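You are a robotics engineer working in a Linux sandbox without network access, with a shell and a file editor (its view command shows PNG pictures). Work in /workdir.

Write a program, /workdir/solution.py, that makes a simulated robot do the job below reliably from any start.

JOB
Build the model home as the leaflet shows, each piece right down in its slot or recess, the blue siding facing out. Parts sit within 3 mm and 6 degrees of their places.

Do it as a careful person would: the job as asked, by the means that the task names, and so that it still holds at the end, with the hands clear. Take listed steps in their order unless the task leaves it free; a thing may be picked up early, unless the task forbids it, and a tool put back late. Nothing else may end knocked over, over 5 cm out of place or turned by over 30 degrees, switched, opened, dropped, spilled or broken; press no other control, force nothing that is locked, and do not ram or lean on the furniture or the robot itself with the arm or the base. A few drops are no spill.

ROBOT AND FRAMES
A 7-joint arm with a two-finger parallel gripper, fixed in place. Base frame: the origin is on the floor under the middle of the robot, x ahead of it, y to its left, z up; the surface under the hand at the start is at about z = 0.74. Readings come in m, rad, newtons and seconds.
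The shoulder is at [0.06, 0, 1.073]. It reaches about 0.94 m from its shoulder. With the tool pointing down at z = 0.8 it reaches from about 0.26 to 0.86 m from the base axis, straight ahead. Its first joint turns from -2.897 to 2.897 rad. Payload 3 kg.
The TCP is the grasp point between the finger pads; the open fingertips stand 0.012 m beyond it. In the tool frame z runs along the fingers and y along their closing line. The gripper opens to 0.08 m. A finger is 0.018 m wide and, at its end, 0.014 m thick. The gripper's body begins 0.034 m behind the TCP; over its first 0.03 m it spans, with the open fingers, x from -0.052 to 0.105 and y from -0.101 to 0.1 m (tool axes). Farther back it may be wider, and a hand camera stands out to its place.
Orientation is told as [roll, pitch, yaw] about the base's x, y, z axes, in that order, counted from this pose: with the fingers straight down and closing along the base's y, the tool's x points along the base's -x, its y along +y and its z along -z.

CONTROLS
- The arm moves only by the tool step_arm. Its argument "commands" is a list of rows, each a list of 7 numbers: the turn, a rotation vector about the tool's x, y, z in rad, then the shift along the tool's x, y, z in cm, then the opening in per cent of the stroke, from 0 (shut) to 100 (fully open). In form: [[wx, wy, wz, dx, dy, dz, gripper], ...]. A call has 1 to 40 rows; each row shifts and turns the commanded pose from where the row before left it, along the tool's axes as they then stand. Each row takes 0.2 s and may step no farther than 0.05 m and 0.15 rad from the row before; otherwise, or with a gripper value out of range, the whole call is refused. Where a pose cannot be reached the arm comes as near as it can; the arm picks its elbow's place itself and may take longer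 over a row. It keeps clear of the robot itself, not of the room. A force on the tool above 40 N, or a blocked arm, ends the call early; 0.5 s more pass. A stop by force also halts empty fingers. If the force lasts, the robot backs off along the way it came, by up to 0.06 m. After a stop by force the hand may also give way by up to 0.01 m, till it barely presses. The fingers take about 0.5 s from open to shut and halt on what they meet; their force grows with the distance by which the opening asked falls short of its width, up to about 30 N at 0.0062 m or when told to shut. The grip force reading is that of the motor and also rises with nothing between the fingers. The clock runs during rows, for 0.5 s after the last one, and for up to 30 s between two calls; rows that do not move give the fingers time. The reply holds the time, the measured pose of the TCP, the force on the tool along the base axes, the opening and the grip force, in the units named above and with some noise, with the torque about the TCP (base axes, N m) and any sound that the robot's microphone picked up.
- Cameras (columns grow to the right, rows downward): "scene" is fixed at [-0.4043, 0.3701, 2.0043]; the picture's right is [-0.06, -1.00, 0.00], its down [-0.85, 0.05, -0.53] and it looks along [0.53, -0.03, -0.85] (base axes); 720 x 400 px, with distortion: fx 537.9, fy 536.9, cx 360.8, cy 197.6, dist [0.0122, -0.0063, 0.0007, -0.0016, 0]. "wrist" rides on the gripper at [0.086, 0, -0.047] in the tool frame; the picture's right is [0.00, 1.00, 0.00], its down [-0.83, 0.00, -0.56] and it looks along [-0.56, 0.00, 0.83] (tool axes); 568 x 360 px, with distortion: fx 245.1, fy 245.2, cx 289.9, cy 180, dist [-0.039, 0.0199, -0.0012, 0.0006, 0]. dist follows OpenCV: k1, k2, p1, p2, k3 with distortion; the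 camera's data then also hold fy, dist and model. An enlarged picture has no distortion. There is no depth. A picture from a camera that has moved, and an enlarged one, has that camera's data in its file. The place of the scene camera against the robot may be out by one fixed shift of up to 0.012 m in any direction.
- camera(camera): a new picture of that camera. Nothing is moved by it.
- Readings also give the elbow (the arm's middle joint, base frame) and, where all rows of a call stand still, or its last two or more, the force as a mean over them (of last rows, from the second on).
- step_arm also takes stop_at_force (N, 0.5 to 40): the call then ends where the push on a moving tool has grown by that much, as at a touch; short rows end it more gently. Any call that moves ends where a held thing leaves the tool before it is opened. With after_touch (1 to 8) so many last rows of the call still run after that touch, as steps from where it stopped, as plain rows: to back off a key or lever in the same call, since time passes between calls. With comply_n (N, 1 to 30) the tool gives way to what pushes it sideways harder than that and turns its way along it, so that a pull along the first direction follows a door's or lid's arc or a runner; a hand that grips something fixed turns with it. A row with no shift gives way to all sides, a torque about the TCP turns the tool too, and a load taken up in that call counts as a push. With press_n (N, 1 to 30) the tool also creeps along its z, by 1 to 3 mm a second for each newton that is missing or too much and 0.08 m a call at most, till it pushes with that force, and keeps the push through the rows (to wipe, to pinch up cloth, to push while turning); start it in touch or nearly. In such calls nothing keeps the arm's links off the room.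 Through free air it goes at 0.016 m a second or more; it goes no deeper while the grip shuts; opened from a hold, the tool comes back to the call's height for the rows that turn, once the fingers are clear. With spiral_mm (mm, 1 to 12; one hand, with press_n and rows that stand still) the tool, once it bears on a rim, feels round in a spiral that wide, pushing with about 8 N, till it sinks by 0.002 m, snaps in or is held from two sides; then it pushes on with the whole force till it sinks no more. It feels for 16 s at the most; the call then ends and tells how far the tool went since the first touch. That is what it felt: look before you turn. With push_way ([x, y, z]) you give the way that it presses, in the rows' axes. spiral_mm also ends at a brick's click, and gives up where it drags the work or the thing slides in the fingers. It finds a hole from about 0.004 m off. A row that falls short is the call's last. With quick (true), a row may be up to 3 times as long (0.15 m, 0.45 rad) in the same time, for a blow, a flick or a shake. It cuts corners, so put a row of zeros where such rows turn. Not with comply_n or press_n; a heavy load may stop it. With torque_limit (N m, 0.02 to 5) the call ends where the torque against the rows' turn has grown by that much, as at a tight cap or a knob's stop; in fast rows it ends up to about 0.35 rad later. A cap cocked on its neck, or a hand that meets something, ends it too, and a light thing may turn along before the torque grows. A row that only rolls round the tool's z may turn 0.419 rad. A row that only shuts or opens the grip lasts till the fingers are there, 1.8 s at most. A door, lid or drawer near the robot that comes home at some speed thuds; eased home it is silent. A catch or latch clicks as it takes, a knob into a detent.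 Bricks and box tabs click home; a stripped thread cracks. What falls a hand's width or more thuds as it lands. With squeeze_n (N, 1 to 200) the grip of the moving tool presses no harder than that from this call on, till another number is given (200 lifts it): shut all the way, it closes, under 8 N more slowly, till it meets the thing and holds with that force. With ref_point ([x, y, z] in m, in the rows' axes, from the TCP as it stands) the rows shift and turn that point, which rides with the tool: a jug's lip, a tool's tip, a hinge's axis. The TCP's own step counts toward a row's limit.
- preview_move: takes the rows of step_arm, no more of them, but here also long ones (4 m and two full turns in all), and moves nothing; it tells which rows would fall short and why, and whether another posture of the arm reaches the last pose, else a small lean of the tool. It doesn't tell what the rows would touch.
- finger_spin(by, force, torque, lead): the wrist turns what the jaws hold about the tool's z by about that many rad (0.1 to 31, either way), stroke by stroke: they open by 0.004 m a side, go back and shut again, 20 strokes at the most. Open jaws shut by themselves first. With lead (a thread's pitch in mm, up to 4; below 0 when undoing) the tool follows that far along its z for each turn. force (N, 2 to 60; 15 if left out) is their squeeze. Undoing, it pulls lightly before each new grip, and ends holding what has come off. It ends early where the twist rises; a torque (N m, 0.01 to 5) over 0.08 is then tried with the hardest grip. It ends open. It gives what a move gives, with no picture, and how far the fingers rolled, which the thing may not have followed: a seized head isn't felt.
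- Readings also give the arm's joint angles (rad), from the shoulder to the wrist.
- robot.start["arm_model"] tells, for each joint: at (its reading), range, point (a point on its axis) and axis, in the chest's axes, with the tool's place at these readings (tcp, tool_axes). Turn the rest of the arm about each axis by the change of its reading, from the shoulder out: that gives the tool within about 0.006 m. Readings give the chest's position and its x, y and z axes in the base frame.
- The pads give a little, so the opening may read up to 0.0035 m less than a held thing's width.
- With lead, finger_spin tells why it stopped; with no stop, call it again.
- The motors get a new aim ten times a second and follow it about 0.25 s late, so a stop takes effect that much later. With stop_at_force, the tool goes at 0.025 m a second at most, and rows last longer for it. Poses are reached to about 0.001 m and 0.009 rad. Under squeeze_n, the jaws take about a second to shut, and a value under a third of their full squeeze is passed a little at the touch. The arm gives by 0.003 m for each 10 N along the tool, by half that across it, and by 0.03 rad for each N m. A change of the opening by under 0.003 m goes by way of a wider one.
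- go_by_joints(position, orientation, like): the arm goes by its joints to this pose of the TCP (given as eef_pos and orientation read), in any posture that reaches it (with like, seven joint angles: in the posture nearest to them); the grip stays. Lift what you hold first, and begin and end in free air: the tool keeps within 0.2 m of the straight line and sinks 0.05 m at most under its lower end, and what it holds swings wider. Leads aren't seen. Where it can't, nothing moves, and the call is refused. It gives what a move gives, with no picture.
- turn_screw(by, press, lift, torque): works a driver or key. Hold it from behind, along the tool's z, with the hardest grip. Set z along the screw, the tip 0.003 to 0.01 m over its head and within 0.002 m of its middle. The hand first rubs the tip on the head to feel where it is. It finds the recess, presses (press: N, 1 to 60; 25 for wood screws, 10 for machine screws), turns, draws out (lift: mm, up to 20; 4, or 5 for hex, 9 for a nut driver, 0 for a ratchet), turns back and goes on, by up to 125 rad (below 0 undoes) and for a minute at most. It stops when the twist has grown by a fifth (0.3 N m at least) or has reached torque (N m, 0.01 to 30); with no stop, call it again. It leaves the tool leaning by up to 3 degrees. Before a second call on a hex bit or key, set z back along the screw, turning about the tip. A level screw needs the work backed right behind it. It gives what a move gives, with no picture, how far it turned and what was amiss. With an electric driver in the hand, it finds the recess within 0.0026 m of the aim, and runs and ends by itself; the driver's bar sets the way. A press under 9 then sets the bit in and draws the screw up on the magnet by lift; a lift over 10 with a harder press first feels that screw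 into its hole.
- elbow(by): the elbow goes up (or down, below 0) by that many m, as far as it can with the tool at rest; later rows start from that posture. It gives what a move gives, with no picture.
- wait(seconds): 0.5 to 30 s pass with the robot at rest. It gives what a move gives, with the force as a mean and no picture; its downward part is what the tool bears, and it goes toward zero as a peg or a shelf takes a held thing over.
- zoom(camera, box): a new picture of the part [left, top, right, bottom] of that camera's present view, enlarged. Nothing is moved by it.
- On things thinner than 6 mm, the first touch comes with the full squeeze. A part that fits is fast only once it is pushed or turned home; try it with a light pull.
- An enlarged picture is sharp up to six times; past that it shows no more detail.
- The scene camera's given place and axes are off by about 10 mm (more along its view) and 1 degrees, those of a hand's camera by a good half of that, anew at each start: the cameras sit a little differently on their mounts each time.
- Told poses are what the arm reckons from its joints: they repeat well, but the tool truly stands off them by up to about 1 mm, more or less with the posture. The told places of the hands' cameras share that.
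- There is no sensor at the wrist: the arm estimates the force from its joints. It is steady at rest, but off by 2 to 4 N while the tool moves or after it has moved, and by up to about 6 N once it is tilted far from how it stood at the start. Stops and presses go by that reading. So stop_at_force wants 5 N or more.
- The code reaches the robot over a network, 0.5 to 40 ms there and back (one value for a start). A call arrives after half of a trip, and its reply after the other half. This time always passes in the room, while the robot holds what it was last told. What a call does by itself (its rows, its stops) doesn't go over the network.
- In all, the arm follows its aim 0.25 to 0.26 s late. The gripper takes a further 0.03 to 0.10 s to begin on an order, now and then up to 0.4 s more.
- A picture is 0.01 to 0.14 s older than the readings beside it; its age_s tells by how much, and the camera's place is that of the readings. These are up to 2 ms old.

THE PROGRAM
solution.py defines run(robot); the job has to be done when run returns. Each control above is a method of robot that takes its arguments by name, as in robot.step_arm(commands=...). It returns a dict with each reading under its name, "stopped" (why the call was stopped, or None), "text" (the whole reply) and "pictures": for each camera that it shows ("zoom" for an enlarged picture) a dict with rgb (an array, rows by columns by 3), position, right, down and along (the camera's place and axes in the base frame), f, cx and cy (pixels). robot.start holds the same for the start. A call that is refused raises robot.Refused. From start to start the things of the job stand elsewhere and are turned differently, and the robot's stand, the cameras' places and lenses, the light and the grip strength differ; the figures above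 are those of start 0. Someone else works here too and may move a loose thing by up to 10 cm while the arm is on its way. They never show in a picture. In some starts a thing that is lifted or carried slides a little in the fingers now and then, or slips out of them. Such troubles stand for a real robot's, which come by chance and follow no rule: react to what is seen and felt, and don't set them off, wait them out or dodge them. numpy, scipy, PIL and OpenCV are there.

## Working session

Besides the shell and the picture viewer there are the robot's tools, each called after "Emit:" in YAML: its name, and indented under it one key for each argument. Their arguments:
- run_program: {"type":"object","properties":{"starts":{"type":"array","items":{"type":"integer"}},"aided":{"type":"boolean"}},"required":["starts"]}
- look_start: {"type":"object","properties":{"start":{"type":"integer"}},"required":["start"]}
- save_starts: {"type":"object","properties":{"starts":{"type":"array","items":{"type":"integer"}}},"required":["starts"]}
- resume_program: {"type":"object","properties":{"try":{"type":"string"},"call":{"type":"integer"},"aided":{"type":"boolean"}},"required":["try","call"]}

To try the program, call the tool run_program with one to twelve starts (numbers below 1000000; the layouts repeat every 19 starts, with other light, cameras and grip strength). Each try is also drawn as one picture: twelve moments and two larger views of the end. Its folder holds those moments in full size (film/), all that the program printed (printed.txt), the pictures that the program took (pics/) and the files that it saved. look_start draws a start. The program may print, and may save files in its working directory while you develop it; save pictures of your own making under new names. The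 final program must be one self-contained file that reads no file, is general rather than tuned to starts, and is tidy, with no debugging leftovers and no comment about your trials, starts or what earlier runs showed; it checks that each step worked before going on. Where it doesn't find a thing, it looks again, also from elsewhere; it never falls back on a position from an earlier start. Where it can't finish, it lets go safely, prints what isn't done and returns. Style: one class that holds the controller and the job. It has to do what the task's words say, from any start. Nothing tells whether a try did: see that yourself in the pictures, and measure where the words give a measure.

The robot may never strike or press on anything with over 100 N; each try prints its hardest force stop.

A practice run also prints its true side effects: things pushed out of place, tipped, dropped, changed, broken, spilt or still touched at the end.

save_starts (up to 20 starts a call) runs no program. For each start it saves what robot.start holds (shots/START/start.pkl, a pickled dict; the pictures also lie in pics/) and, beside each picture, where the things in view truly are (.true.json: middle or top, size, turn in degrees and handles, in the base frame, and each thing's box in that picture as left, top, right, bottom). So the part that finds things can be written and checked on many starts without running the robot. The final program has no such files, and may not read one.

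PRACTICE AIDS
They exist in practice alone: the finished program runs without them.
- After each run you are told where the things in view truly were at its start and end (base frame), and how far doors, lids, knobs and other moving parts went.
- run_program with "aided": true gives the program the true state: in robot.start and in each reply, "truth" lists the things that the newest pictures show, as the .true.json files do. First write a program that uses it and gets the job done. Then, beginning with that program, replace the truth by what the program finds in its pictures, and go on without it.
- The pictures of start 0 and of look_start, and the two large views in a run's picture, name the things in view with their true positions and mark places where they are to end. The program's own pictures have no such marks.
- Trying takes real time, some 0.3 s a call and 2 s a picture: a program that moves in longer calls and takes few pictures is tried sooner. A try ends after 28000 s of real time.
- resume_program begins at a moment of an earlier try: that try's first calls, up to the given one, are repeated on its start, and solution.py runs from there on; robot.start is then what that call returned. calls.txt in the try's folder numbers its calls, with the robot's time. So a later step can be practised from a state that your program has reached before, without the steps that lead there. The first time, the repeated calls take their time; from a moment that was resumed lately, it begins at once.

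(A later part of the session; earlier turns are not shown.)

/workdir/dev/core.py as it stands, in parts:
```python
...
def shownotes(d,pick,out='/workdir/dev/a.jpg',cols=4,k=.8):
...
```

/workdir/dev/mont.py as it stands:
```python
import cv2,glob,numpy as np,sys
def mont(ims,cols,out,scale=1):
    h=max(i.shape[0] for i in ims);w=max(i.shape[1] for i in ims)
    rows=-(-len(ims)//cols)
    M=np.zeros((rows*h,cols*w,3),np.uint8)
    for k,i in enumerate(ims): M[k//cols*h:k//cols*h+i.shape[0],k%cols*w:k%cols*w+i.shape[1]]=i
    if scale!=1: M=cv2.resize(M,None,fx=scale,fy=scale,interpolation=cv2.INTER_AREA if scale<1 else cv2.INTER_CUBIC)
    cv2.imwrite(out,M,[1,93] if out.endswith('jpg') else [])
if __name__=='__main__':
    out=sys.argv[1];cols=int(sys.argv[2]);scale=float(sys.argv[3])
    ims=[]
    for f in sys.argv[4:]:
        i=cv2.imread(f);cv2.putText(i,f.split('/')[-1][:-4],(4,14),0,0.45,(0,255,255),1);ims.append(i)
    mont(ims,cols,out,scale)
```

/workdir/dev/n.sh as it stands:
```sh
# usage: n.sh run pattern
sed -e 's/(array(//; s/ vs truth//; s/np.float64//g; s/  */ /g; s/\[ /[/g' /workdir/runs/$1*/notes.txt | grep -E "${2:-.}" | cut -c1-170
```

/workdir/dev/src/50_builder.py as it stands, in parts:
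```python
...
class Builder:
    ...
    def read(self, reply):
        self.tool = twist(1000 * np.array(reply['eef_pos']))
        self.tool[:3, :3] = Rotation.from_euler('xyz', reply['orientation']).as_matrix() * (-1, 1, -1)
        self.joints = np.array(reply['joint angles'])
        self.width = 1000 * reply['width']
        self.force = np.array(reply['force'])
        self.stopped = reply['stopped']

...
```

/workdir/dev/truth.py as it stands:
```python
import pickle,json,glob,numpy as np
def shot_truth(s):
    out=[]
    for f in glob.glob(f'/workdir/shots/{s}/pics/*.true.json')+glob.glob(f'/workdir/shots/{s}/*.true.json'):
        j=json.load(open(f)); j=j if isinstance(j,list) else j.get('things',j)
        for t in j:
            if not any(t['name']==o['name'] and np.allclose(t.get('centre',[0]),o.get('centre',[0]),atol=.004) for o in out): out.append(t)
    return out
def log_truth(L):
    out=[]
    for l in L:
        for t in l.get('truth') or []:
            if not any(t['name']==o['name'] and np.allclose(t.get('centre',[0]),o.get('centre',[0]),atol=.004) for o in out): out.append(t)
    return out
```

```bash
cd /workdir; sh dev/n.sh 015_start58 . | sed -n 1,130p
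```

```text
#17 t12 guess plot [8. -1.9 0. ] yaw -0.6 tilt 0
#36 t40 calibrate plot 6 [0.9 0.2 0. ] yaw -0.0 tilt 0
#40 t67 examine sofa 1.74 1.39 [0.8 1.1 -0. ] yaw 0.5 tilt 0
#43 t70 pick sofa 0.96 merit 24.4 tilt 0.00 final True [1.6 0.9 -0.2] yaw 0.3 tilt 0
#46 t74 grasp sofa 19.6
#47 t74 held sofa 0.94 0.86 0.74 [1.6 0.5 -0.6] yaw -0.6 tilt 0 by [0.5 0.8 -0.5] [1. 0. -1.]
#52 t81 held sofa 0.84 0.76 0.63 [1.4 0.4 -0.9] yaw 0.0 tilt 0 by [0.4 0.8 -0.5] [1. -0. -1.]
#53 t81 plot plot 0.98 0.88 [0.9 0.7 -0.2] yaw -0.0 tilt 0 moved [-0. 0.5 -0.2] [0. 1. 0.]
#56 t84 held sofa 0.85 0.77 0.79 [2. 0.9 -0.7] yaw 0.0 tilt 0 by [0.3 0. -0.4] [1. -0. -0.]
#57 t84 plot plot 0.98 0.88 [1.1 0.7 -0.2] yaw -0.1 tilt 0 moved [0.2 -0. -0.1] [-0. 0. -1.]
#58 t86 entry sofa (0, 0) off [0.2 0.3 7.2] [4. -1. 3.]
#59 t89 down sofa 0.3 True off [0.1 0.1 0.2] [4. 1. 3.]
#60 t91 down sofa 0.3 True off [0.1 0.1 0.2] [4. 1. 3.]
#66 t98 inspect sofa 0.99 height 0.8 miss 1.0 [1.2 1.1 -0.1] yaw -0.0 tilt 0 off [-1. 0.5 0.3] [15. 13. 1.]
#70 t103 examine kitchen counter 1.48 1.22 [-0.3 0.1 -0.5] yaw 0.3 tilt 0
#73 t108 pick kitchen counter 0.96 merit 24.0 tilt 0.00 final True [0.6 -1. 0. ] yaw 0.5 tilt 0
#76 t112 grasp kitchen counter 16.4
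#77 t112 held kitchen counter 0.93 0.85 0.65 [0.6 -0.8 -0.6] yaw 0.3 tilt 1 by [0.5 0.9 -0.6] [-1. 4. -2.]
#82 t119 held kitchen counter 0.90 0.82 0.72 [0.1 -0.9 -0.3] yaw 0.1 tilt 1 by [-0. 1. -0.2] [-0. 8. 2.]
#83 t119 plot plot 0.47 0.85 [-0. -0.3 -0.4] yaw 0.0 tilt 0 moved [-1.1 -1.1 -0.2] [-0. -1. 2.]
#86 t122 held kitchen counter 0.91 0.83 0.74 [0.4 -0.2 -0.1] yaw 0.1 tilt 1 by [-0.2 0. -0.1] [0. 9. 0.]
#87 t122 plot plot 0.97 0.87 [-0.4 -0.5 -0.5] yaw 0.1 tilt 0 moved [-0.4 -0.2 -0.1] [-0. -0. 1.]
#89 t125 entry kitchen counter (0, 0) off [0.5 0.5 6.7] [2. -1. 1.]
#90 t128 down kitchen counter 0.9 True off [0.2 0.4 0.8] [2. -1. 1.]
#91 t130 down kitchen counter 0.9 True off [0.2 0.3 0.8] [2. -1. -1.]
#97 t137 inspect kitchen counter 0.84 height -0.2 miss 1.0 [0. 0.6 -1.1] yaw -0.0 tilt 0 off [-0.8 0.2 -0.5] [17. -5. -2.]
#102 t144 examine bed 1.93 1.08 [1.1 0.5 0.1] yaw 0.2 tilt 0
#106 t152 pick bed 0.95 merit 23.7 tilt 0.00 final True [-0.1 -0.6 0.1] yaw 0.2 tilt 0
#109 t156 grasp bed 31.1
#110 t156 held bed 0.97 0.89 0.66 [-0.2 -0.1 -0.7] yaw -0.6 tilt 0 by [1.2 0.8 -0.9] [-0. 3. 2.]
#114 t161 held bed 0.85 0.77 0.69 [0.9 -0.9 -0.8] yaw -0.2 tilt 0 by [0.7 1. -0.5] [-1. 8. 2.]
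#115 t161 plot plot 0.86 0.78 [1. -0.6 -0.5] yaw -0.0 tilt 0 moved [1.4 -0. -0. ] [1. 0. -2.]
#118 t165 held bed 0.86 0.78 0.70 [0.8 -0.8 -0.4] yaw -0.1 tilt 0 by [0.5 0. -0.4] [-1. 7. 2.]
#119 t165 plot plot 0.97 0.87 [0.8 -0.3 -0.3] yaw -0.1 tilt 0 moved [-0.2 0.3 0.3] [0. -0. -1.]
#120 t166 entry bed (0, 0) off [0.5 0.2 6.7] [2. 1. -0.]
#121 t170 down bed 0.2 True off [-0.2 -0. 0.1] [2. 1. -0.]
#122 t172 down bed 0.2 False off [-0.3 0. 0.1] [4. 1. -1.]
#130 t184 inspect bed 0.87 height 0.8 miss 1.3 [1.6 0.6 0.3] yaw -0.2 tilt 0 off [-0.3 1.4 0.4] [13. -3. -2.]
#134 t190 examine bathtub 1.55 [1. 0.4 1.7] yaw -0.6 tilt 0
#140 t201 pick bathtub 0.90 merit 24.5 tilt 0.00 final True [1.7 -0.9 0.7] yaw 179.5 tilt 0
#143 t205 grasp bathtub 19.6
#144 t205 held bathtub 0.86 0.78 0.58 [1.4 -0.9 -0.7] yaw 179.4 tilt 0 by [0.1 1. 0.1] [-1. 1. -0.]
#149 t211 held bathtub 0.85 0.77 0.58 [1.6 0.1 0.5] yaw 179.9 tilt 0 by [0.1 1. 0.1] [-1. 2. -0.]
#150 t211 plot plot 0.84 0.74 [1. -0.3 -0.6] yaw -0.0 tilt 0 moved [0.2 -0. -0.3] [-0. -0. 1.]
#153 t215 held bathtub 0.85 0.81 0.72 [2.1 -0.5 0.2] yaw 179.9 tilt 0 by [0. 0. 0.2] [-1. 1. 1.]
#154 t215 plot plot 0.95 0.85 [1. -0.5 -0.8] yaw -0.1 tilt 0 moved [0. -0.2 -0.2] [0. 0. -1.]
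#155 t217 entry bathtub (0, 0) off [0.2 -0.5 7. ] [0. -2. -0.]
#156 t220 down bathtub 0.7 True off [-0.2 -0.4 0.7] [0. -2. -0.]
#157 t222 down bathtub 0.6 True off [-0.4 -0.3 0.6] [0. -2. -2.]
#164 t229 inspect bathtub 0.89 height 3.1 miss 2.3 [0.8 -0.8 2.1] yaw 179.9 tilt 0 off [-0.3 0.1 2.3] [42. -10. -0.]
#164 >>> bathtub: it does not sit right
#168 t235 examine bathtub 1.15 [-0.4 0.7 2. ] yaw 179.9 tilt 0
#175 t244 examine bathtub 0.42 [41.6 90.9 -22.8] yaw 17.6 tilt 0
#179 t250 examine bathtub 0.51 [20.7 65.7 -23.1] yaw 0.9 tilt 0
#184 t258 examine bathtub 0.94 [284.4 -419.5 -24. ] yaw -96.8 tilt 0
#190 t268 examine bathtub 0.57 [-499.7 229. -23.1] yaw -89.1 tilt 0
#215 t298 examine bathtub 0.53 [-499.4 229.9 -24.5] yaw -89.2 tilt 0
#220 t304 examine bathtub 0.42 [37. 85.7 -23.6] yaw -0.4 tilt 0
#223 t309 pick bathtub 0.27 merit 24.6 tilt 0.00 final True [-0.1 0.9 2. ] yaw 179.8 tilt 0
#223 >>> bathtub: it has moved
#229 t319 examine bathtub 1.18 [-0.3 0.3 2.3] yaw -179.9 tilt 0
#236 t328 examine bathtub 0.42 [45. 91.8 -23.2] yaw 6.6 tilt 0
#241 t335 examine bathtub 0.65 [-133.8 -90.6 -23.7] yaw -92.1 tilt 0
#246 t341 examine bathtub 0.50 [20.9 64.4 -23.1] yaw 1.9 tilt 0
#251 t349 examine bathtub 0.74 [285.5 -420.4 -23.8] yaw -99.1 tilt 0
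#257 t358 examine bathtub 0.54 [-499.7 228.9 -23.5] yaw -89.2 tilt 0
#282 t387 examine bathtub 0.56 [-499.8 228.9 -22.7] yaw -89.1 tilt 0
#287 t394 examine bathtub 0.40 [40.8 94.3 -23.3] yaw 24.9 tilt 0
#292 t404 pick bathtub 0.85 merit 24.6 tilt 0.00 final True [0.8 -0.8 2.3] yaw -179.9 tilt 0
#295 t408 grasp bathtub 19.6
#296 t408 held bathtub 0.78 0.74 0.63 [1.7 -1. 1.4] yaw -179.8 tilt 1 by [-0.2 1. 0.1] [-1. -5. 1.]
#300 t412 held bathtub 0.80 0.68 0.57 [1.8 -0.3 0.9] yaw -179.9 tilt 3 by [-0.4 1. 0.1] [-1. -10. 0.]
#301 t412 plot plot 0.84 0.73 [0.9 -0.5 -0.8] yaw -0.0 tilt 0 moved [-0.1 0. -0. ] [0. -0. 1.]
#304 t416 held bathtub 0.89 0.81 0.70 [1.8 -0.5 0.9] yaw -179.8 tilt 3 by [-0.4 0. -0. ] [-1. 4. 1.]
#305 t416 plot plot 0.94 0.84 [0.9 -0.5 -0.8] yaw -0.0 tilt 0 moved [0. -0.1 0. ] [-0. 0. -0.]
#306 t418 entry bathtub (0, 0) off [-0.4 0.2 7. ] [0. 2. 5.]
#307 t420 down bathtub 2.9 True off [-0.7 0.2 2.8] [0. 2. 5.]
#308 t422 down bathtub 2.9 True off [-0.6 0.2 2.8] [0. 2. 5.]
#309 t422 held bathtub 0.78 0.76 0.73 [2.1 -0.2 1.6] yaw -179.7 tilt 3 by [-0.3 0. 0.1] [-1. -4. 2.]
#311 t424 held bathtub 0.81 0.78 0.73 [1.7 -0.4 1.1] yaw -179.7 tilt 3 by [-0.4 -0. 0.1] [-1. -5. 0.]
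#312 t424 plot plot 0.95 0.85 [0.8 -0.6 -0.7] yaw -0.1 tilt 0 moved [-0.1 -0.1 0.1] [-0. 0. -0.]
#313 t425 entry bathtub (1.4, 0) off [1.7 0.6 6. ] [0. 2. -2.]
#314 t427 down bathtub 5.1 True off [1.5 0.5 5.1] [0. 2. -2.]
#315 t429 down bathtub 4.9 True off [1.4 0.5 4.9] [0. 2. -2.]
#316 t429 held bathtub 0.79 0.76 0.74 [2. -0.8 1. ] yaw 179.9 tilt 3 by [-0.4 0. 0.2] [-1. -15. 1.]
#318 t430 held bathtub 0.80 0.78 0.72 [1.9 -0.8 1.5] yaw 179.9 tilt 3 by [-0.5 0. 0.2] [-0. -15. 0.]
#319 t430 plot plot 0.95 0.85 [1.1 -0.7 -0.8] yaw -0.0 tilt 0 moved [0.3 -0.1 -0. ] [0. -0. 0.]
#320 t432 entry bathtub (-1.4, 0) off [-1.5 -0. 6.9] [0. 2. -1.]
#321 t434 down bathtub 6.0 True off [-1.3 0. 5.9] [0. 2. -1.]
#322 t435 down bathtub 2.8 True off [-0.6 -0.2 2.7] [0. 2. -1.]
#323 t436 down bathtub 2.7 True off [-0.7 -0.2 2.7] [0. -0. -0.]
#324 t436 held bathtub 0.78 0.77 0.76 [2. -1.1 1.8] yaw -180.0 tilt 3 by [-0.2 0. 0.2] [-0. -11. 1.]
#326 t438 held bathtub 0.79 0.77 0.74 [1.7 -0.8 1.2] yaw 180.0 tilt 3 by [-0.4 0. 0.2] [-0. -17. 1.]
#327 t438 plot plot 0.95 0.85 [1. -0.6 -0.7] yaw -0.1 tilt 0 moved [-0.1 0.1 0.1] [0. 0. -0.]
#328 t439 entry bathtub (0, 1.2) off [-0.3 1.3 6.5] [0. 2. 1.]
#329 t442 down bathtub 2.7 True off [-0.4 0.5 2.6] [0. 2. 1.]
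#330 t444 down bathtub 2.7 True off [-0.3 0.5 2.5] [-2. 7. 3.]
#331 t444 held bathtub 0.79 0.76 0.75 [1.1 -0.4 1.6] yaw -179.8 tilt 3 by [-0.3 -0. 0.2] [-0. -11. 1.]
#333 t445 held bathtub 0.79 0.78 0.71 [2. 0. 1.5] yaw -179.8 tilt 3 by [-0.5 -0. 0.3] [-0. -17. 1.]
#334 t445 plot plot 0.95 0.86 [0.9 -0.7 -0.8] yaw -0.1 tilt 0 moved [-0.1 -0. -0.1] [0. -0. -0.]
#335 t447 entry bathtub (0, -1.2) off [-0.6 -1.1 6.2] [1. -2. 3.]
#336 t449 down bathtub 2.8 True off [-0.2 -0.1 2.7] [1. -2. 5.]
#337 t451 down bathtub 2.7 True off [-0.2 -0.2 2.7] [5. 2. 5.]
#338 t451 held bathtub 0.76 0.76 0.74 [1.6 -0.3 1.7] yaw -179.7 tilt 3 by [-0.3 0. 0.2] [-0. -11. -0.]
#340 t453 held bathtub 0.79 0.78 0.69 [2.1 -0.4 1.5] yaw -179.7 tilt 3 by [-0.5 0. 0.3] [-0. -15. 0.]
#341 t453 plot plot 0.94 0.85 [0.7 -0.5 -0.9] yaw -0.0 tilt 0 moved [-0.2 0.1 -0.1] [-0. 0. 1.]
#342 t454 entry bathtub (2.8, 0) off [2.9 0.2 7. ] [3. 2. 5.]
#343 t456 down bathtub 5.4 True off [2.9 0. 5.4] [3. 2. 5.]
#344 t458 down bathtub 5.3 True off [2.8 0.1 5.3] [3. 0. 5.]
#345 t458 held bathtub 0.79 0.78 0.74 [1.5 -0.2 1.1] yaw -179.7 tilt 3 by [-0.4 -0. 0.3] [-0. -14. 0.]
#347 t459 held bathtub 0.80 0.78 0.73 [1.8 -0.4 1.3] yaw -179.7 tilt 3 by [-0.5 0. 0.3] [-0. -15. 0.]
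#348 t459 plot plot 0.95 0.85 [1. -0.7 -0.7] yaw -0.0 tilt 0 moved [0.3 -0.2 0.2] [-0. 0. 0.]
#349 t461 entry bathtub (-2.8, 0) off [-3.2 -0.5 6.7] [2. 2. 5.]
#350 t462 down bathtub 6.8 True off [-3.3 -0.5 6.7] [2. 2. 5.]
#351 t464 down bathtub 6.7 True off [-2.7 -0.4 6.6] [2. 2. 5.]
#352 t464 held bathtub 0.80 0.79 0.68 [1.4 -0.9 1.8] yaw -179.7 tilt 3 by [-0.5 -0. 0.3] [-0. -14. 0.]
#354 t466 entry bathtub (0, 1.2) off [-0.3 0.9 6.5] [2. 2. 6.]
#355 t469 down bathtub 2.7 True off [-0.5 0.5 2.6] [2. 2. -2.]
#356 t471 down bathtub 2.6 True off [-0.6 0.5 2.4] [2. 7. 1.]
#363 t478 inspect bathtub 0.84 height 2.2 miss 2.2 [1.5 -0.8 2.1] yaw -180.0 tilt 0 off [0. 0.3 2.2] [0. -5. 1.]
#368 t491 examine partition 1.54 [-0.4 1.3 -1.9] yaw -0.5 tilt 0
#371 t496 pick partition 0.13 merit 24.8 tilt 0.00 final True [-0.5 0.5 -1.9] yaw -1.0 tilt 0
#371 >>> partition: it has moved
#376 t504 examine partition 1.64 [0.3 1. -1.6] yaw -0.2 tilt 0
#379 t509 pick partition 0.97 merit 24.8 tilt 0.00 final True [1. -0.4 -1.6] yaw -0.2 tilt 0
#382 t513 grasp partition 5.6
#383 t513 held partition 0.86 0.77 0.60 [0.5 -0.6 -2.5] yaw -0.1 tilt 0 by [-0.1 0.4 -0.8] [-2. 21. -3.]
#388 t520 held partition 0.96 0.87 0.70 [1.4 -0.4 -0.4] yaw -0.0 tilt 0 by [-0.2 0.7 0.8] [-1. 2. -1.]
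#388 t520 slid partition [-0.1 0.7 1.7 -0.6 -17.7 -0.8]
#389 t520 plot plot 0.84 0.75 [1.2 -0.5 -0.8] yaw -0.0 tilt 0 moved [0.2 0.3 -0.1] [-0. -0. 0.]
```

```bash
cd /workdir; ls runs | tr '\n' ' '; echo; grep -l "left the tool" runs/*/notes.txt runs/*/printed.txt runs/*/calls.txt 2>/dev/null; grep -h -B3 -A2 "left the tool" runs/01[0-4]*/notes.txt | cut -c1-200 | head -40; sed -n 886,891p runs/015_start72/calls.txt | cut -c1-300;  sed -n 484,492p runs/015_start88/calls.txt | cut -c1-300
```

```text
002_start1 003_start12 004_start8 005_start12 006_start12 007_start8 008_start8 009_start19 009_start20 009_start22 009_start24 009_start25 009_start27 009_start28 009_start32 009_start33 009_start34 009_start35 009_start37 010_start38 010_start42 010_start46 011_start57 011_start58 011_start59 011_start60 011_start62 011_start64 011_start65 011_start71 011_start72 011_start73 011_start74 011_start75 012_start60 013_start60 014_start60 015_start57 015_start58 015_start62 015_start64 015_start65 015_start72 015_start74 015_start75 015_start85 015_start86 015_start87 015_start88 
runs/015_start72/notes.txt
runs/015_start88/notes.txt
runs/015_start72/printed.txt
runs/015_start88/printed.txt
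886 1203.3 s step_arm
887 1203.3 s zoom
888 1205.3 s step_arm
889 1207.7 s step_arm
890 1209.8 s go_by_joints
891 1211.5 s step_arm
484 682.9 s step_arm
485 685.0 s step_arm
486 686.1 s step_arm
487 686.1 s zoom
488 688.1 s step_arm
489 691.6 s step_arm
490 693.3 s step_arm
491 694.9 s go_by_joints
492 694.9 s zoom
```

```bash
cd /workdir; sh dev/n.sh 015_start72 . | awk -F'[# ]' '{n=($2==""?$3:$2)+0} (n>=190&&n<=232)||(n>=878&&n<=925)'; echo; sh dev/n.sh 015_start88 . | awk -F'[# ]' '{n=($2==""?$3:$2)+0} (n>=478&&n<=530)'
```

```text
#190 t238 held kitchen counter 0.91 0.83 0.72 [-0.2 0.5 0.2] yaw 0.9 tilt 0 by [0. -0.1 0. ] [0. 3. -1.]
#191 t238 plot plot 0.93 0.83 [-0.6 0.3 0. ] yaw -0.1 tilt 0 moved [-0.1 0.1 0.1] [0. 0. -0.]
#192 t240 entry kitchen counter (-4.2, 0) off [-4.4 0.6 6.6] [-2. -5. 1.]
#193 t242 down kitchen counter 3.8 True off [-4.4 0.4 3.7] [-2. -2. 1.]
#194 t244 down kitchen counter 3.4 True off [-4.1 0.1 3.3] [-3. 3. -3.]
#195 t244 held kitchen counter 0.91 0.83 0.76 [0.5 0.7 -0.5] yaw 0.8 tilt 1 by [0.1 0.2 0. ] [-1. 6. 1.]
#197 t245 held kitchen counter 0.89 0.81 0.76 [0.4 0.6 -0.8] yaw 0.7 tilt 1 by [-0.1 -0.2 0.1] [0. 8. -1.]
#198 t245 plot plot 0.94 0.84 [-0.5 0.2 -0.4] yaw -0.1 tilt 0 moved [0.1 -0.1 -0.4] [-0. -0. -1.]
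#198 >>> kitchen counter: it does not go into its place
#204 t252 held kitchen counter 0.83 0.78 0.76 [1. 0.7 0.1] yaw 0.4 tilt 0 by [0.3 0.2 -0.1] [-1. 4. 3.]
#205 t255 entry kitchen counter (0, 0) off [-441.9 61. -17.7] [-5. 1. -1091.]
#206 t258 down kitchen counter -0.0 True off [-441.8 61. -23.7] [-5. 1. -1091.]
#207 t260 down kitchen counter -0.0 False off [-442.2 61. -23.9] [-10. -2. -1091.]
#214 t270 examine kitchen counter 1.55 1.10 [-0. -0.6 -0.9] yaw 0.2 tilt 0
#217 t273 pick kitchen counter 0.94 merit 24.5 tilt 0.00 final True [0.3 -0.5 0. ] yaw 0.1 tilt 0
#220 t278 grasp kitchen counter 16.4
#221 t278 held kitchen counter 0.83 0.75 0.74 [0.3 0.6 0.3] yaw 0.3 tilt 0 by [0.2 0.1 0.4] [-1. -13. 5.]
 #224 go_by_joints ['force: [5.3, 9.8, 0.7]', 'width: 0.0', 'stopped: the held thing left the tool; the commanded pose is now the measured one']
#224 >>> kitchen counter: the arm was stopped on its way (the held thing left the tool; the commanded pose is now the measured one)
#229 t289 examine kitchen counter 0.45 0.48 [0.4 26.8 8.1] yaw 152.9 tilt 90
#880 t1196 examine steps 1.84 1.46 [-0.1 0.4 -1. ] yaw 0.1 tilt 0
#883 t1199 pick steps 0.77 merit 11.8 tilt 0.35 final True [0.4 1.2 -0.1] yaw 0.1 tilt 0
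#886 t1203 grasp steps 27.0
#887 t1203 held steps 0.97 0.89 0.83 [-0.2 -0.5 -0.2] yaw -0.1 tilt 0 by [0.6 0. -0.1] [-0. 55. 0.]
 #890 go_by_joints ['force: [-0.2, -1.2, -1.3]', 'width: 0.0', 'heard: thud', 'stopped: the held thing left the tool; the commanded pose is now the measured one']
#890 >>> steps: the arm was stopped on its way (the held thing left the tool; the commanded pose is now the measured one)
#895 t1216 examine steps 0.04 0.04 [193.4 153.1 -0.1] yaw 34.1 tilt 0
#901 t1224 examine steps 0.95 0.63 [85.4 245. -0.8] yaw 98.9 tilt 0
#908 t1232 examine steps 0.27 0.26 [247.5 189.6 -0.2] yaw 3.1 tilt 0
#913 t1239 examine steps 0.73 1.06 [83.5 209.8 -0.4] yaw 99.2 tilt 0
#918 t1246 examine steps 0.83 0.63 [157.9 -22. -0.2] yaw 79.0 tilt 0
#924 t1256 examine steps 0.91 1.17 [83.6 1157.3 -1.2] yaw 102.1 tilt 0

#480 t676 examine porch 1.73 [0.1 -0.4 -1.1] yaw 0.3 tilt 0
#483 t681 pick porch 0.81 merit 9.2 tilt 0.35 final True [-0.4 -0.8 0. ] yaw 0.3 tilt 0
#487 t686 grasp porch 63.2
#488 t686 held porch 0.80 0.73 0.65 [-0.9 -1.3 -0.1] yaw 0.3 tilt 0 by [-0.2 0.1 -0.3] [-0. -17. 1.]
 #490 step_arm ['force: [-1.6, -1.6, 0.0]', 'width: 0.0', 'heard: thud', 'stopped in row 7: the held thing left the tool; the commanded pose is now the measured one']
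#490 >>> porch: the arm was stopped on its way (stopped in row 7: the held thing left the tool; the commanded pose is now the measured one)
#495 t698 examine porch 1.78 [0.1 -0. -0.8] yaw 0.3 tilt 0
#498 t703 pick porch 0.83 merit 12.5 tilt 0.35 final True [-0.3 -0.5 0. ] yaw 0.4 tilt 0
#501 t707 grasp porch 63.2
#502 t707 held porch 0.81 0.73 0.66 [-0.8 -0.6 -0.4] yaw 0.4 tilt 0 by [-0.1 0.1 -0.3] [0. -19. 0.]
#509 t719 held porch 0.82 0.71 0.67 [0.4 0.9 -0.4] yaw 0.0 tilt 0 by [-0.2 0.1 -0.4] [1. -20. -0.]
#510 t719 plot plot 0.76 0.69 [0.3 -0.7 -1. ] yaw 0.4 tilt 0 moved [-0.2 0.8 0.1] [-0. 0. 1.]
#513 t728 held porch 0.81 0.74 0.58 [1.4 0.6 -0.6] yaw -0.5 tilt 0 by [-0.4 0. -0.7] [0. -15. -0.]
#514 t728 plot plot 0.90 0.58 [1. 0.2 -0.8] yaw 0.4 tilt 0 moved [0.7 0.8 0.3] [-0. 0. -1.]
#515 t730 entry porch (0, 0) off [-0.4 -0.2 9.1] [0. -1. 4.]
#516 t733 down porch 2.8 True off [-0.5 -0.7 2.7] [2. -5. -1.]
#517 t735 down porch 1.3 True off [-0.4 -0.3 1.2] [0. -5. -0.]
#518 t736 down porch 1.3 True off [-0.4 -0.4 1.2] [0. -5. -0.]
#519 t736 held porch 0.00 -0.08 -0.15 [0.6 0.2 0.3] yaw 0.4 tilt 0 by [0. -0. -0.] [-0. -0. -0.]
#528 t749 inspect porch 0.79 height 0.1 miss 0.8 [0.1 0.1 -1.1] yaw 0.5 tilt 0 off [-0.7 -0.2 -0. ] [1. -4. 2.]
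```

```bash
cd /workdir; cat > dev/stat.py <<'EOF'
import sys,glob,re,collections
tag=sys.argv[1]
for d in sorted(glob.glob(f'/workdir/runs/{tag}*')):
    out=[];cur=None
    try: lines=open(d+'/notes.txt').read().split('\n')
    except: continue
    for l in lines:
        m=re.match(r'#(\d+) t\d+ (\w+) (kitchen counter|\w+ wall|\w+) (.*)',l)
        if not m: continue
        n,kind,name,rest=m.groups()
        if kind=='grasp': cur=[name,0,0,'',n];out.append(cur)
        if kind=='entry' and cur: cur[1]+=1
        if kind=='slid' and cur: cur[2]+=1
        if kind=='down' and cur: cur[3]=rest.split()[0]
    print(d[-2:],' '.join(f"{''.join(w[:2] for w in n.split())}{'' if e==1 else '*%d'%e}{'s%d'%s if s else ''}:{h}" for n,e,s,h,_ in out[:22]))
EOF
mv dev/stat.py dev/stats.py; python3 dev/stats.py 015
```

```text
57 so:-0.2 kico:-0.8 be:-0.5 ba:-0.2 pa:0.2 pa:-0.6 wiwa*3:-0.9 enwa:0.3 enwa:1.2 dowa*7:1.0 ro:-0.0 po:0.3 st:0.4 tr:0.1 tr:-0.1
58 so:0.3 kico:0.9 be:0.2 ba:0.6 ba*8:2.6 pa*54s38:41.1 pa:0.3 wiwa:0.0 enwas2:-2.9 enwa*4s5:4.2 dowa*91s13:5.4 ro:-0.1 po:1.1 st*4s5:3.9 trs1:0.5 tr:-0.0 tr:0.9
62 so:-0.4 kico:-0.1 be:-0.5 ba:-0.7 pa:0.2 pa:-0.1 wiwa:0.3 enwas1:2.5 enwa:0.6 dowa:0.4 ro:0.7 st:-0.3 st:0.8 tr*14s4:-1.0 tr:-0.6 tr:0.1
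64 so:-0.5 kico:-0.7 be:-0.5 ba:-0.3 pa:0.5 pa:0.4 wiwa:0.3 enwa:-0.0 enwa:0.3 dowa:-0.2 ro:-0.1 pos1:0.5 st:-0.4 st*3s1:1.3 tr:-0.3 tr:0.5
65 so:0.1 kico:-0.4 be:-0.3 ba:-0.0 pa:1.3 pa:0.9 wiwa*3s1:-0.3 enwa:0.7 enwa:-0.4 dowa:0.6 ro:-0.8 po:0.0 st:0.5 tr:0.8 tr:0.1
72 so:-0.2 kico*14:-0.0 kico*0: be:-0.1 ba:0.0 pa:-0.6 pa:-0.4 wiwa:-0.2 enwa:-0.4 enwa:-0.3 dowa*19s2:3.0 dowas1:2.3 dowa:2.0 ro:0.2 pos1:0.6 sts1:-1.2 st*0: st:0.0 st:0.9 tr*4s1:-0.1 tr*14s1:0.6 tr:0.8
74 so*2s1:-1.1 kico*2:-0.7 be:-1.0 ba:-0.3 pa:-0.2 pa:-0.2 wiwa*2s1:0.9 enwa:-0.3 enwa:-0.1 dowa:-0.7 ro:0.1 ro:-0.1 po:0.0 st*3s5:0.3 tr:-0.2 tr:-0.5
75 so:-0.2 kico:-0.2 be:0.2 ba:-0.2 pa:0.6 pa:0.4 wiwa:-0.0 enwa:-0.2 enwa:-0.4 dowa:0.2 ro:0.4 pos1:0.4 st:0.6 tr:-0.0 trs1:0.3
85 so:-0.3 kico*2s5:1.4 bes1:0.0 ba:-0.3 pa:-0.3 pa:-0.6 wiwas2:0.6 enwa:-0.2 enwa:-0.8 dowa:-0.3 ro:0.8 po:0.5 sts2:0.5 tr:0.1 tr:0.6
86 so:-0.7 kico:-0.4 be:-0.7 ba:-1.0 pa:-0.4 pa:0.2 wiwa:-1.4 enwa:-0.4 enwa:-0.3 dowa:-0.5 ro:0.1 po*2s1:0.1 st:0.3 tr:0.3 tr:-0.4 tr:-0.1 tr:-0.1 tr:-0.3 tr:-0.1 tr:0.1
87 sos1:0.0 kico:0.4 be:0.5 ba:-0.1 pa:0.1 pa:0.2 wiwa:-0.4 enwa:1.3 enwa:-0.6 dowa*11s8:4.1 ro*14s6:-2.0 ro*14:-1.4 ro*14s3:-1.7 ro*6s1:2.2 ro*14s2:-2.5 po:0.5 st*6s6:0.5 sts1:-0.5 tr:-0.0 tr:-0.1 trs1:-0.1 trs1:0.0
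88 so*3s2:2.8 kico:0.8 bes1:1.0 bas2:2.7 pa:-0.1 pas1:0.7 wiwa:0.6 enwas1:0.0 enwa:0.1 dowa:0.9 dowas1:1.9 ro:1.1 po*0: po:1.3 st:2.0 st*4s1:1.7 trs1:1.7 trs1:0.8 tr:2.0
```

```bash
cd /workdir; f(){ sh dev/n.sh 015_start$1 . | awk -F'[# ]' -v a=$2 -v b=$3 '{n=($2==""?$3:$2)+0} (n>=a&&n<=b)'; }; f 58 383 420; echo; f 72 60 110
```

```text
#383 t513 held partition 0.86 0.77 0.60 [0.5 -0.6 -2.5] yaw -0.1 tilt 0 by [-0.1 0.4 -0.8] [-2. 21. -3.]
#388 t520 held partition 0.96 0.87 0.70 [1.4 -0.4 -0.4] yaw -0.0 tilt 0 by [-0.2 0.7 0.8] [-1. 2. -1.]
#388 t520 slid partition [-0.1 0.7 1.7 -0.6 -17.7 -0.8]
#389 t520 plot plot 0.84 0.75 [1.2 -0.5 -0.8] yaw -0.0 tilt 0 moved [0.2 0.3 -0.1] [-0. -0. 0.]
#392 t524 held partition 0.97 0.89 0.82 [1.2 -0.8 -0. ] yaw -0.1 tilt 1 by [-0.4 0. -0. ] [-2. 16. -1.]
#393 t524 plot plot 0.89 0.79 [1.1 -0.5 -0.7] yaw -0.0 tilt 0 moved [-0. -0. 0.1] [1. 0. -0.]
#394 t525 entry partition (0, 0) off [-0.1 -0. 13.1] [-2. 1. -1.]
#395 t528 down partition 9.3 True off [0.4 -0.1 9.3] [-1. 1. -1.]
#396 t529 down partition 9.2 True off [0.4 -0.3 9.2] [-2. 1. -1.]
#397 t529 held partition 0.98 0.90 0.83 [1.9 -0.6 1.4] yaw -0.0 tilt 1 by [-0.6 0.2 0.6] [-1. 10. 0.]
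#397 t529 slid partition [-0.4 0.2 1.5 -0.7 -9.7 0.2]
#399 t531 held partition 0.99 0.91 0.84 [1.4 0.1 1.9] yaw -0.0 tilt 1 by [-0.4 0.1 -0.2] [-2. 16. 0.]
#400 t531 plot plot 0.89 0.80 [1. -0.3 -0.6] yaw -0.0 tilt 0 moved [-0.1 0.2 0.1] [-0. -0. 0.]
#401 t532 entry partition (1.4, 0) off [1. 0.2 12.9] [-2. 0. -0.]
#402 t536 down partition 2.7 True off [0.3 0.1 2.6] [-2. 1. -0.]
#403 t539 down partition 2.4 True off [-0. 0.1 2.3] [-2. 3. -0.]
#404 t539 held partition 0.99 0.91 0.84 [1.8 0.4 1.9] yaw -0.0 tilt 0 by [-0. 0.1 0.3] [0. -8. 0.]
#404 t539 slid partition [0.1 0.1 1.2 0.1 -27.6 0.3]
#406 t540 held partition 0.98 0.91 0.84 [1.5 -0.2 2. ] yaw -0.0 tilt 1 by [-0.4 -0.1 -1. ] [-2. 33. -0.]
#407 t540 plot plot 0.92 0.82 [1.1 -0.4 -0.8] yaw -0.0 tilt 0 moved [0.1 -0.1 -0.2] [-0. -0. 0.]
#408 t542 entry partition (-1.4, 0) off [-1.4 0.1 12.9] [-3. -1. -1.]
#409 t543 down partition 12.7 True off [-1.4 0.1 12.6] [-3. -1. -1.]
#410 t545 down partition 12.7 True off [-1.6 0.1 12.6] [-3. -1. -1.]
#411 t545 held partition 0.99 0.91 0.84 [2.2 -0.2 1.8] yaw -0.0 tilt 2 by [-0.4 0. -0.9] [-1. 32. 0.]
#413 t546 held partition 0.99 0.91 0.85 [2.2 -0.2 1.8] yaw -0.0 tilt 2 by [-0.5 0. -0.8] [-1. 32. 0.]
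#414 t546 plot plot 0.89 0.80 [1.1 -0.2 -0.7] yaw -0.0 tilt 0 moved [0. 0.2 0.1] [0. 0. 0.]
#415 t548 entry partition (0, 1.2) off [-0.4 0.7 12.6] [3. 1. -1.]
#416 t549 down partition 12.5 True off [-0.5 0.8 12.5] [3. 1. -1.]
#417 t551 down partition 12.5 True off [-0.6 1. 12.5] [3. 1. -1.]
#418 t551 held partition 0.97 0.89 0.82 [2. -0.3 1.3] yaw -0.0 tilt 3 by [-0.3 -0.2 -1.6] [-5. 35. 0.]
#420 t552 held partition 0.96 0.87 0.80 [2.2 -0.3 0.9] yaw -0.0 tilt 3 by [-0.3 -0. -1.7] [-5. 36. -0.]

#65 t99 inspect sofa 0.90 height -0.6 miss 1.2 [0.7 0.1 -1.1] yaw 0.0 tilt 0 off [0.3 0.9 -0.9] [19. 4. -3.]
#70 t108 examine kitchen counter 0.49 0.57 [-203.9 1093.5 0.1] yaw 48.4 tilt 0
#76 t115 examine kitchen counter 0.67 0.60 [-187.6 1163.8 0. ] yaw -121.8 tilt 0
#80 t119 examine kitchen counter 0.55 0.64 [-202.9 1197.7 -0. ] yaw 65.7 tilt 0
#84 t122 examine kitchen counter 1.03 0.76 [-90.1 1160.3 -0.1] yaw 66.7 tilt 0
#90 t132 examine kitchen counter 1.50 1.10 [-0. 0. -0.4] yaw 0.2 tilt 0
#93 t135 pick kitchen counter 0.94 merit 24.5 tilt 0.00 final True [-0.1 0.3 0. ] yaw 0.3 tilt 0
#96 t139 grasp kitchen counter 16.2
#97 t139 held kitchen counter 0.84 0.74 0.72 [0.6 0.5 -0.5] yaw 0.7 tilt 0 by [0.5 -0. -0.3] [-2. 8. 5.]
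#102 t145 held kitchen counter 0.78 0.70 0.74 [-0.2 0.3 -0.2] yaw 0.1 tilt 0 by [-0.3 0.4 0. ] [-0. 3. 1.]
#103 t145 plot plot 0.91 0.84 [-0.1 -0.1 -0. ] yaw 0.0 tilt 0 moved [0.8 -0.5 0. ] [0. -0. -3.]
#106 t149 held kitchen counter 0.85 0.77 0.70 [-0.4 0.4 0.2] yaw 0.2 tilt 0 by [0.1 -0. -0.1] [-0. 2. 2.]
#107 t149 plot plot 0.94 0.84 [-0.1 -0.1 0.1] yaw 0.1 tilt 0 moved [0.1 -0. 0.1] [-0. -0. 1.]
#108 t151 entry kitchen counter (0, 0) off [-0.3 -0.1 6.5] [1. -0. 2.]
#109 t153 down kitchen counter 2.9 True off [-0.2 -0.3 2.9] [1. -0. 2.]
#110 t155 down kitchen counter 2.5 True off [0.2 -0. 2.5] [1. -0. 2.]
```

```bash
cd /workdir; f(){ sh dev/n.sh 015_start$1 . | awk -F'[# ]' -v a=$2 -v b=$3 '{n=($2==""?$3:$2)+0} (n>=a&&n<=b)'; }; f 72 111 190 | grep -v " plot " | sed 's/kitchen counter//' | cut -c1-120 | head -48; python3 - <<'EOF'
exec(open('/workdir/dev/core.py').read())
shownotes('015_start72',lambda e:e['n'] in (93,97,106,107,111),cols=3,k=1)
EOF
```

```text
#111 t155 held  0.96 0.88 0.75 [0. 0.5 -0.1] yaw 0.3 tilt 0 by [-0.2 -0. -0. ] [-0. 3. 1.]
#113 t157 held  0.88 0.80 0.73 [0.3 0.4 -0.3] yaw 0.6 tilt 0 by [0. -0.2 -0.2] [-2. 2. 5.]
#115 t158 entry  (1.4, 0) off [1.5 -0.6 7.1] [1. -0. 1.]
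#116 t161 down  2.8 True off [1.4 -0.2 2.8] [1. -0. 2.]
#117 t163 down  2.6 True off [1.1 -0.1 2.4] [-0. -6. 4.]
#118 t163 held  0.88 0.80 0.74 [0.2 0.5 -0.6] yaw 0.4 tilt 0 by [-0. 0.1 -0.2] [-1. 1. 2.]
#120 t165 held  0.87 0.79 0.71 [-0. 0.7 0. ] yaw 0.3 tilt 0 by [0.1 -0. -0.2] [-1. 0. -0.]
#122 t166 entry  (-1.4, 0) off [-1.3 -0.2 7.3] [5. -0. -1.]
#123 t169 down  4.0 True off [-1.4 -0.6 4. ] [5. -0. -1.]
#124 t171 down  4.0 True off [-1.4 -0.7 4. ] [5. -0. -1.]
#125 t171 held  0.88 0.80 0.79 [-0.5 0.2 -0.2] yaw 0.9 tilt 0 by [-0.1 0. -0.1] [-1. 1. 1.]
#127 t172 held  0.87 0.79 0.71 [0.6 0.2 0.4] yaw 0.8 tilt 0 by [0.1 -0. -0.2] [-1. 1. -0.]
#129 t174 entry  (0, 1.2) off [-0.1 1.2 7.2] [5. 0. -1.]
#130 t176 down  3.9 True off [-0.3 1.4 3.9] [5. 0. -1.]
#131 t178 down  3.9 True off [-0.4 1.5 3.9] [-0. 0. -4.]
#132 t178 held  0.88 0.80 0.74 [-0.5 0.4 -0.4] yaw 0.7 tilt 0 by [0. 0. -0.2] [-1. 2. -0.]
#134 t179 held  0.90 0.82 0.73 [-0.3 0.6 -0.4] yaw 0.7 tilt 0 by [0.1 -0.1 -0.2] [-1. 2. -1.]
#136 t180 entry  (0, -1.2) off [0.1 -1.7 6.7] [-2. -2. -5.]
#137 t183 down  3.8 True off [0. -1.4 3.7] [-2. -2. -5.]
#138 t185 down  3.8 True off [0. -1.6 3.7] [-2. -2. -5.]
#139 t185 held  0.90 0.82 0.75 [-0.2 0.2 -0.4] yaw 0.7 tilt 0 by [-0.1 0.1 -0.1] [-0. 3. 1.]
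#141 t186 held  0.89 0.81 0.74 [-0.2 0.6 -0.2] yaw 0.7 tilt 0 by [0. -0. -0.2] [-1. 2. -0.]
#143 t188 entry  (2.8, 0) off [2.4 -0. 6.3] [-2. -2. -3.]
#144 t190 down  3.9 True off [2.7 -0.1 3.8] [-2. -2. -3.]
#145 t193 down  3.6 True off [2.5 -0.7 3.2] [-4. -10. 0.]
#146 t193 held  0.88 0.80 0.75 [-0.1 0.1 0.2] yaw 0.9 tilt 1 by [-0. 0. -0.] [-0. -9. 2.]
#148 t194 held  0.89 0.81 0.74 [0.1 0.6 0.2] yaw 0.8 tilt 1 by [0.2 -0. -0. ] [-0. -5. -2.]
#150 t196 entry  (-2.8, 0) off [-2.5 0.1 6.7] [0. 1. -1.]
#151 t198 down  4.1 True off [-2.5 -0.1 4. ] [0. 1. -1.]
#152 t200 down  4.1 True off [-2. -0.5 4. ] [0. 1. -3.]
#153 t200 held  0.89 0.81 0.75 [0.1 0.5 0.1] yaw 0.8 tilt 0 by [-0.1 0.1 0.1] [-0. 0. 1.]
#155 t202 held  0.90 0.82 0.76 [-0.2 0.3 -0. ] yaw 0.6 tilt 0 by [0.1 -0. -0. ] [0. -0. -2.]
#157 t203 entry  (1.4, 1.2) off [1.3 1.1 6.6] [0. 0. -4.]
#158 t205 down  3.8 True off [1.2 1.4 3.8] [0. 1. -4.]
#159 t207 down  3.8 True off [1.2 1.2 3.8] [0. 1. -4.]
#160 t207 held  0.95 0.87 0.77 [-0.2 1.1 -0.2] yaw 0.6 tilt 1 by [0.1 0.1 -0. ] [-1. 0. -1.]
#162 t209 held  0.92 0.84 0.77 [-0.2 0.3 -0.3] yaw 0.5 tilt 0 by [0.2 -0.1 -0.1] [-1. 1. -3.]
#164 t210 entry  (-1.4, -1.2) off [-0.9 -1.1 7.1] [0. 0. 1.]
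#165 t213 down  3.8 True off [-1.6 -1. 3.8] [0. 1. 1.]
#166 t215 down  3.8 True off [-1.5 -1. 3.8] [0. 1. 1.]
#167 t215 held  0.92 0.83 0.80 [0. -0.1 -0. ] yaw 0.1 tilt 1 by [-0.2 0.1 0.1] [-0. 2. 3.]
#169 t216 held  0.91 0.83 0.76 [-0. -0.1 -0.7] yaw 0.1 tilt 0 by [-0.1 -0.1 0. ] [0. 2. -0.]
#171 t218 entry  (1.4, -1.2) off [1.4 -1.3 6.4] [0. -0. 4.]
#172 t220 down  4.1 True off [1.8 -1.2 4.1] [0. -0. 4.]
#173 t222 down  4.1 True off [1.8 -1.4 4.1] [0. -0. 4.]
#174 t222 held  0.87 0.79 0.72 [-0.4 1. -0. ] yaw 0.2 tilt 0 by [-0.1 0.1 0. ] [0. 1. 1.]
#176 t223 held  0.87 0.79 0.72 [-0.4 0.9 -0.7] yaw 0.1 tilt 0 by [0. -0.1 -0. ] [1. 1. -2.]
#178 t224 entry  (-1.4, 1.2) off [-1.5 1. 6.8] [-0. 0. 3.]
```

View /workdir/dev/a.jpg

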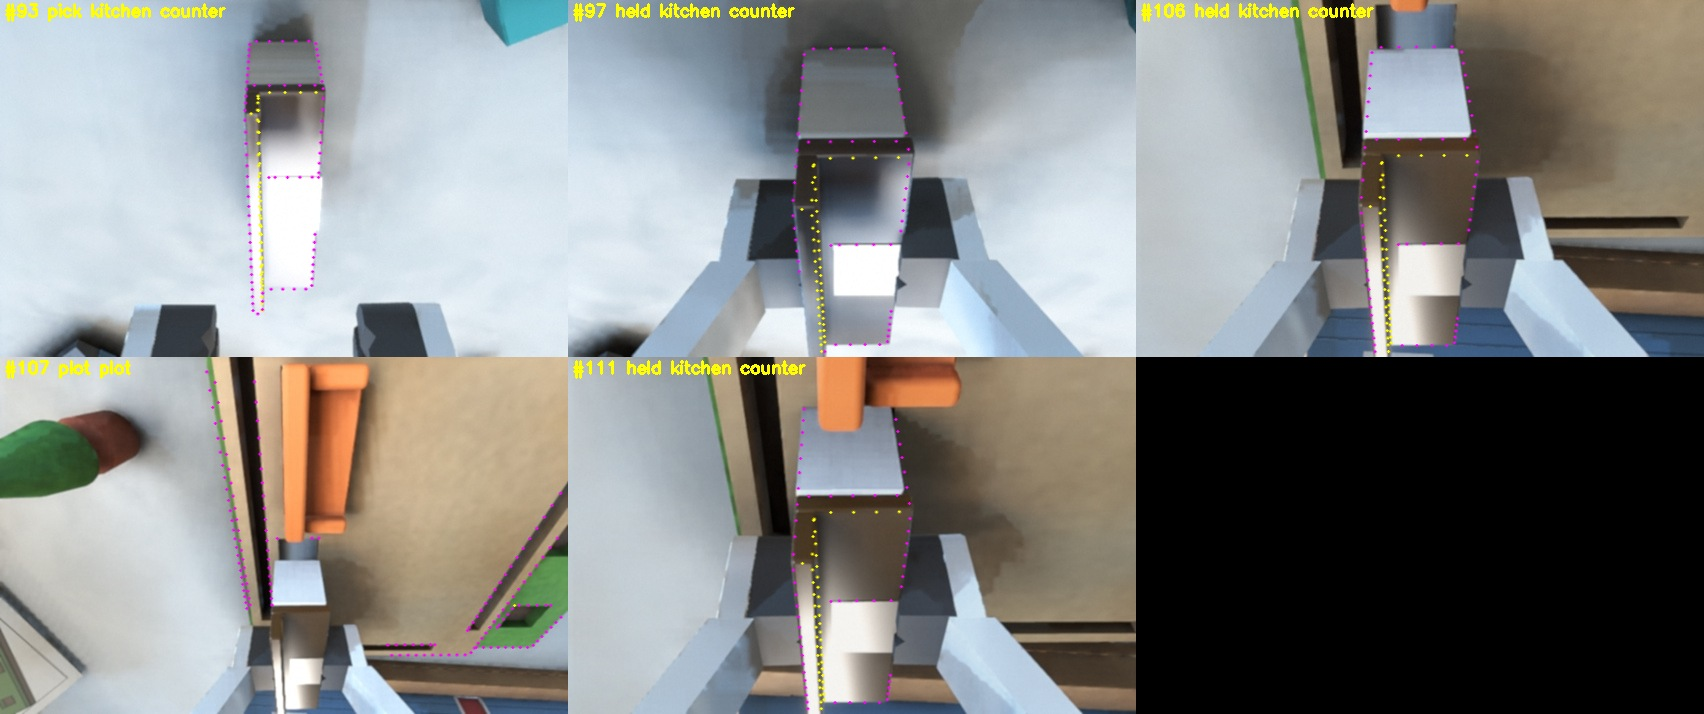

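```bash
cd /workdir; grep -l "spiral" runs/*/solution.py dev/*.py dev/src_011/* 2>/dev/null | tr '\n' ' '; echo; grep -n -B2 -A6 "spiral" runs/011_start57/solution.py | head -60; ls; ls shots | tr '\n' ' '
```

```text
runs/010_start38/solution.py runs/010_start42/solution.py runs/010_start46/solution.py runs/011_start57/solution.py runs/011_start58/solution.py runs/011_start59/solution.py runs/011_start60/solution.py runs/011_start62/solution.py runs/011_start64/solution.py runs/011_start65/solution.py runs/011_start71/solution.py runs/011_start72/solution.py runs/011_start73/solution.py runs/011_start74/solution.py runs/011_start75/solution.py 
1373-                s.out.write(f'   #{s.n} {name} REFUSED {e}\n'); raise
1374-            s.truth = r.get('truth', s.truth); s.t = r.get('time', s.t)
1375:            if (r.get('stopped') and 'as much as was asked' not in r['text']) or 'sound' in r.get('text', '') or k.get('spiral_mm') or k.get('press_n'):
1376-                extra = [l[:110] for l in r['text'].split('\n') if l.split(':')[0] not in ('time','eef_pos','orientation','torque','finger_force','joint angles','elbow','chest position','chest axes','truth') and 'joints allow' not in l]
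1377-                s.out.write(f'   #{s.n} {name} {extra}\n')
1378-            return r
1379-        return call
1380-class Dev(Builder):
1381-    def note(s, kind, piece, pose, views, info):
dev
pics
runs
shots
solution.py
start0
0 1 10 11 12 13 14 15 16 17 18 2 3 4 5 6 7 8 9 
```

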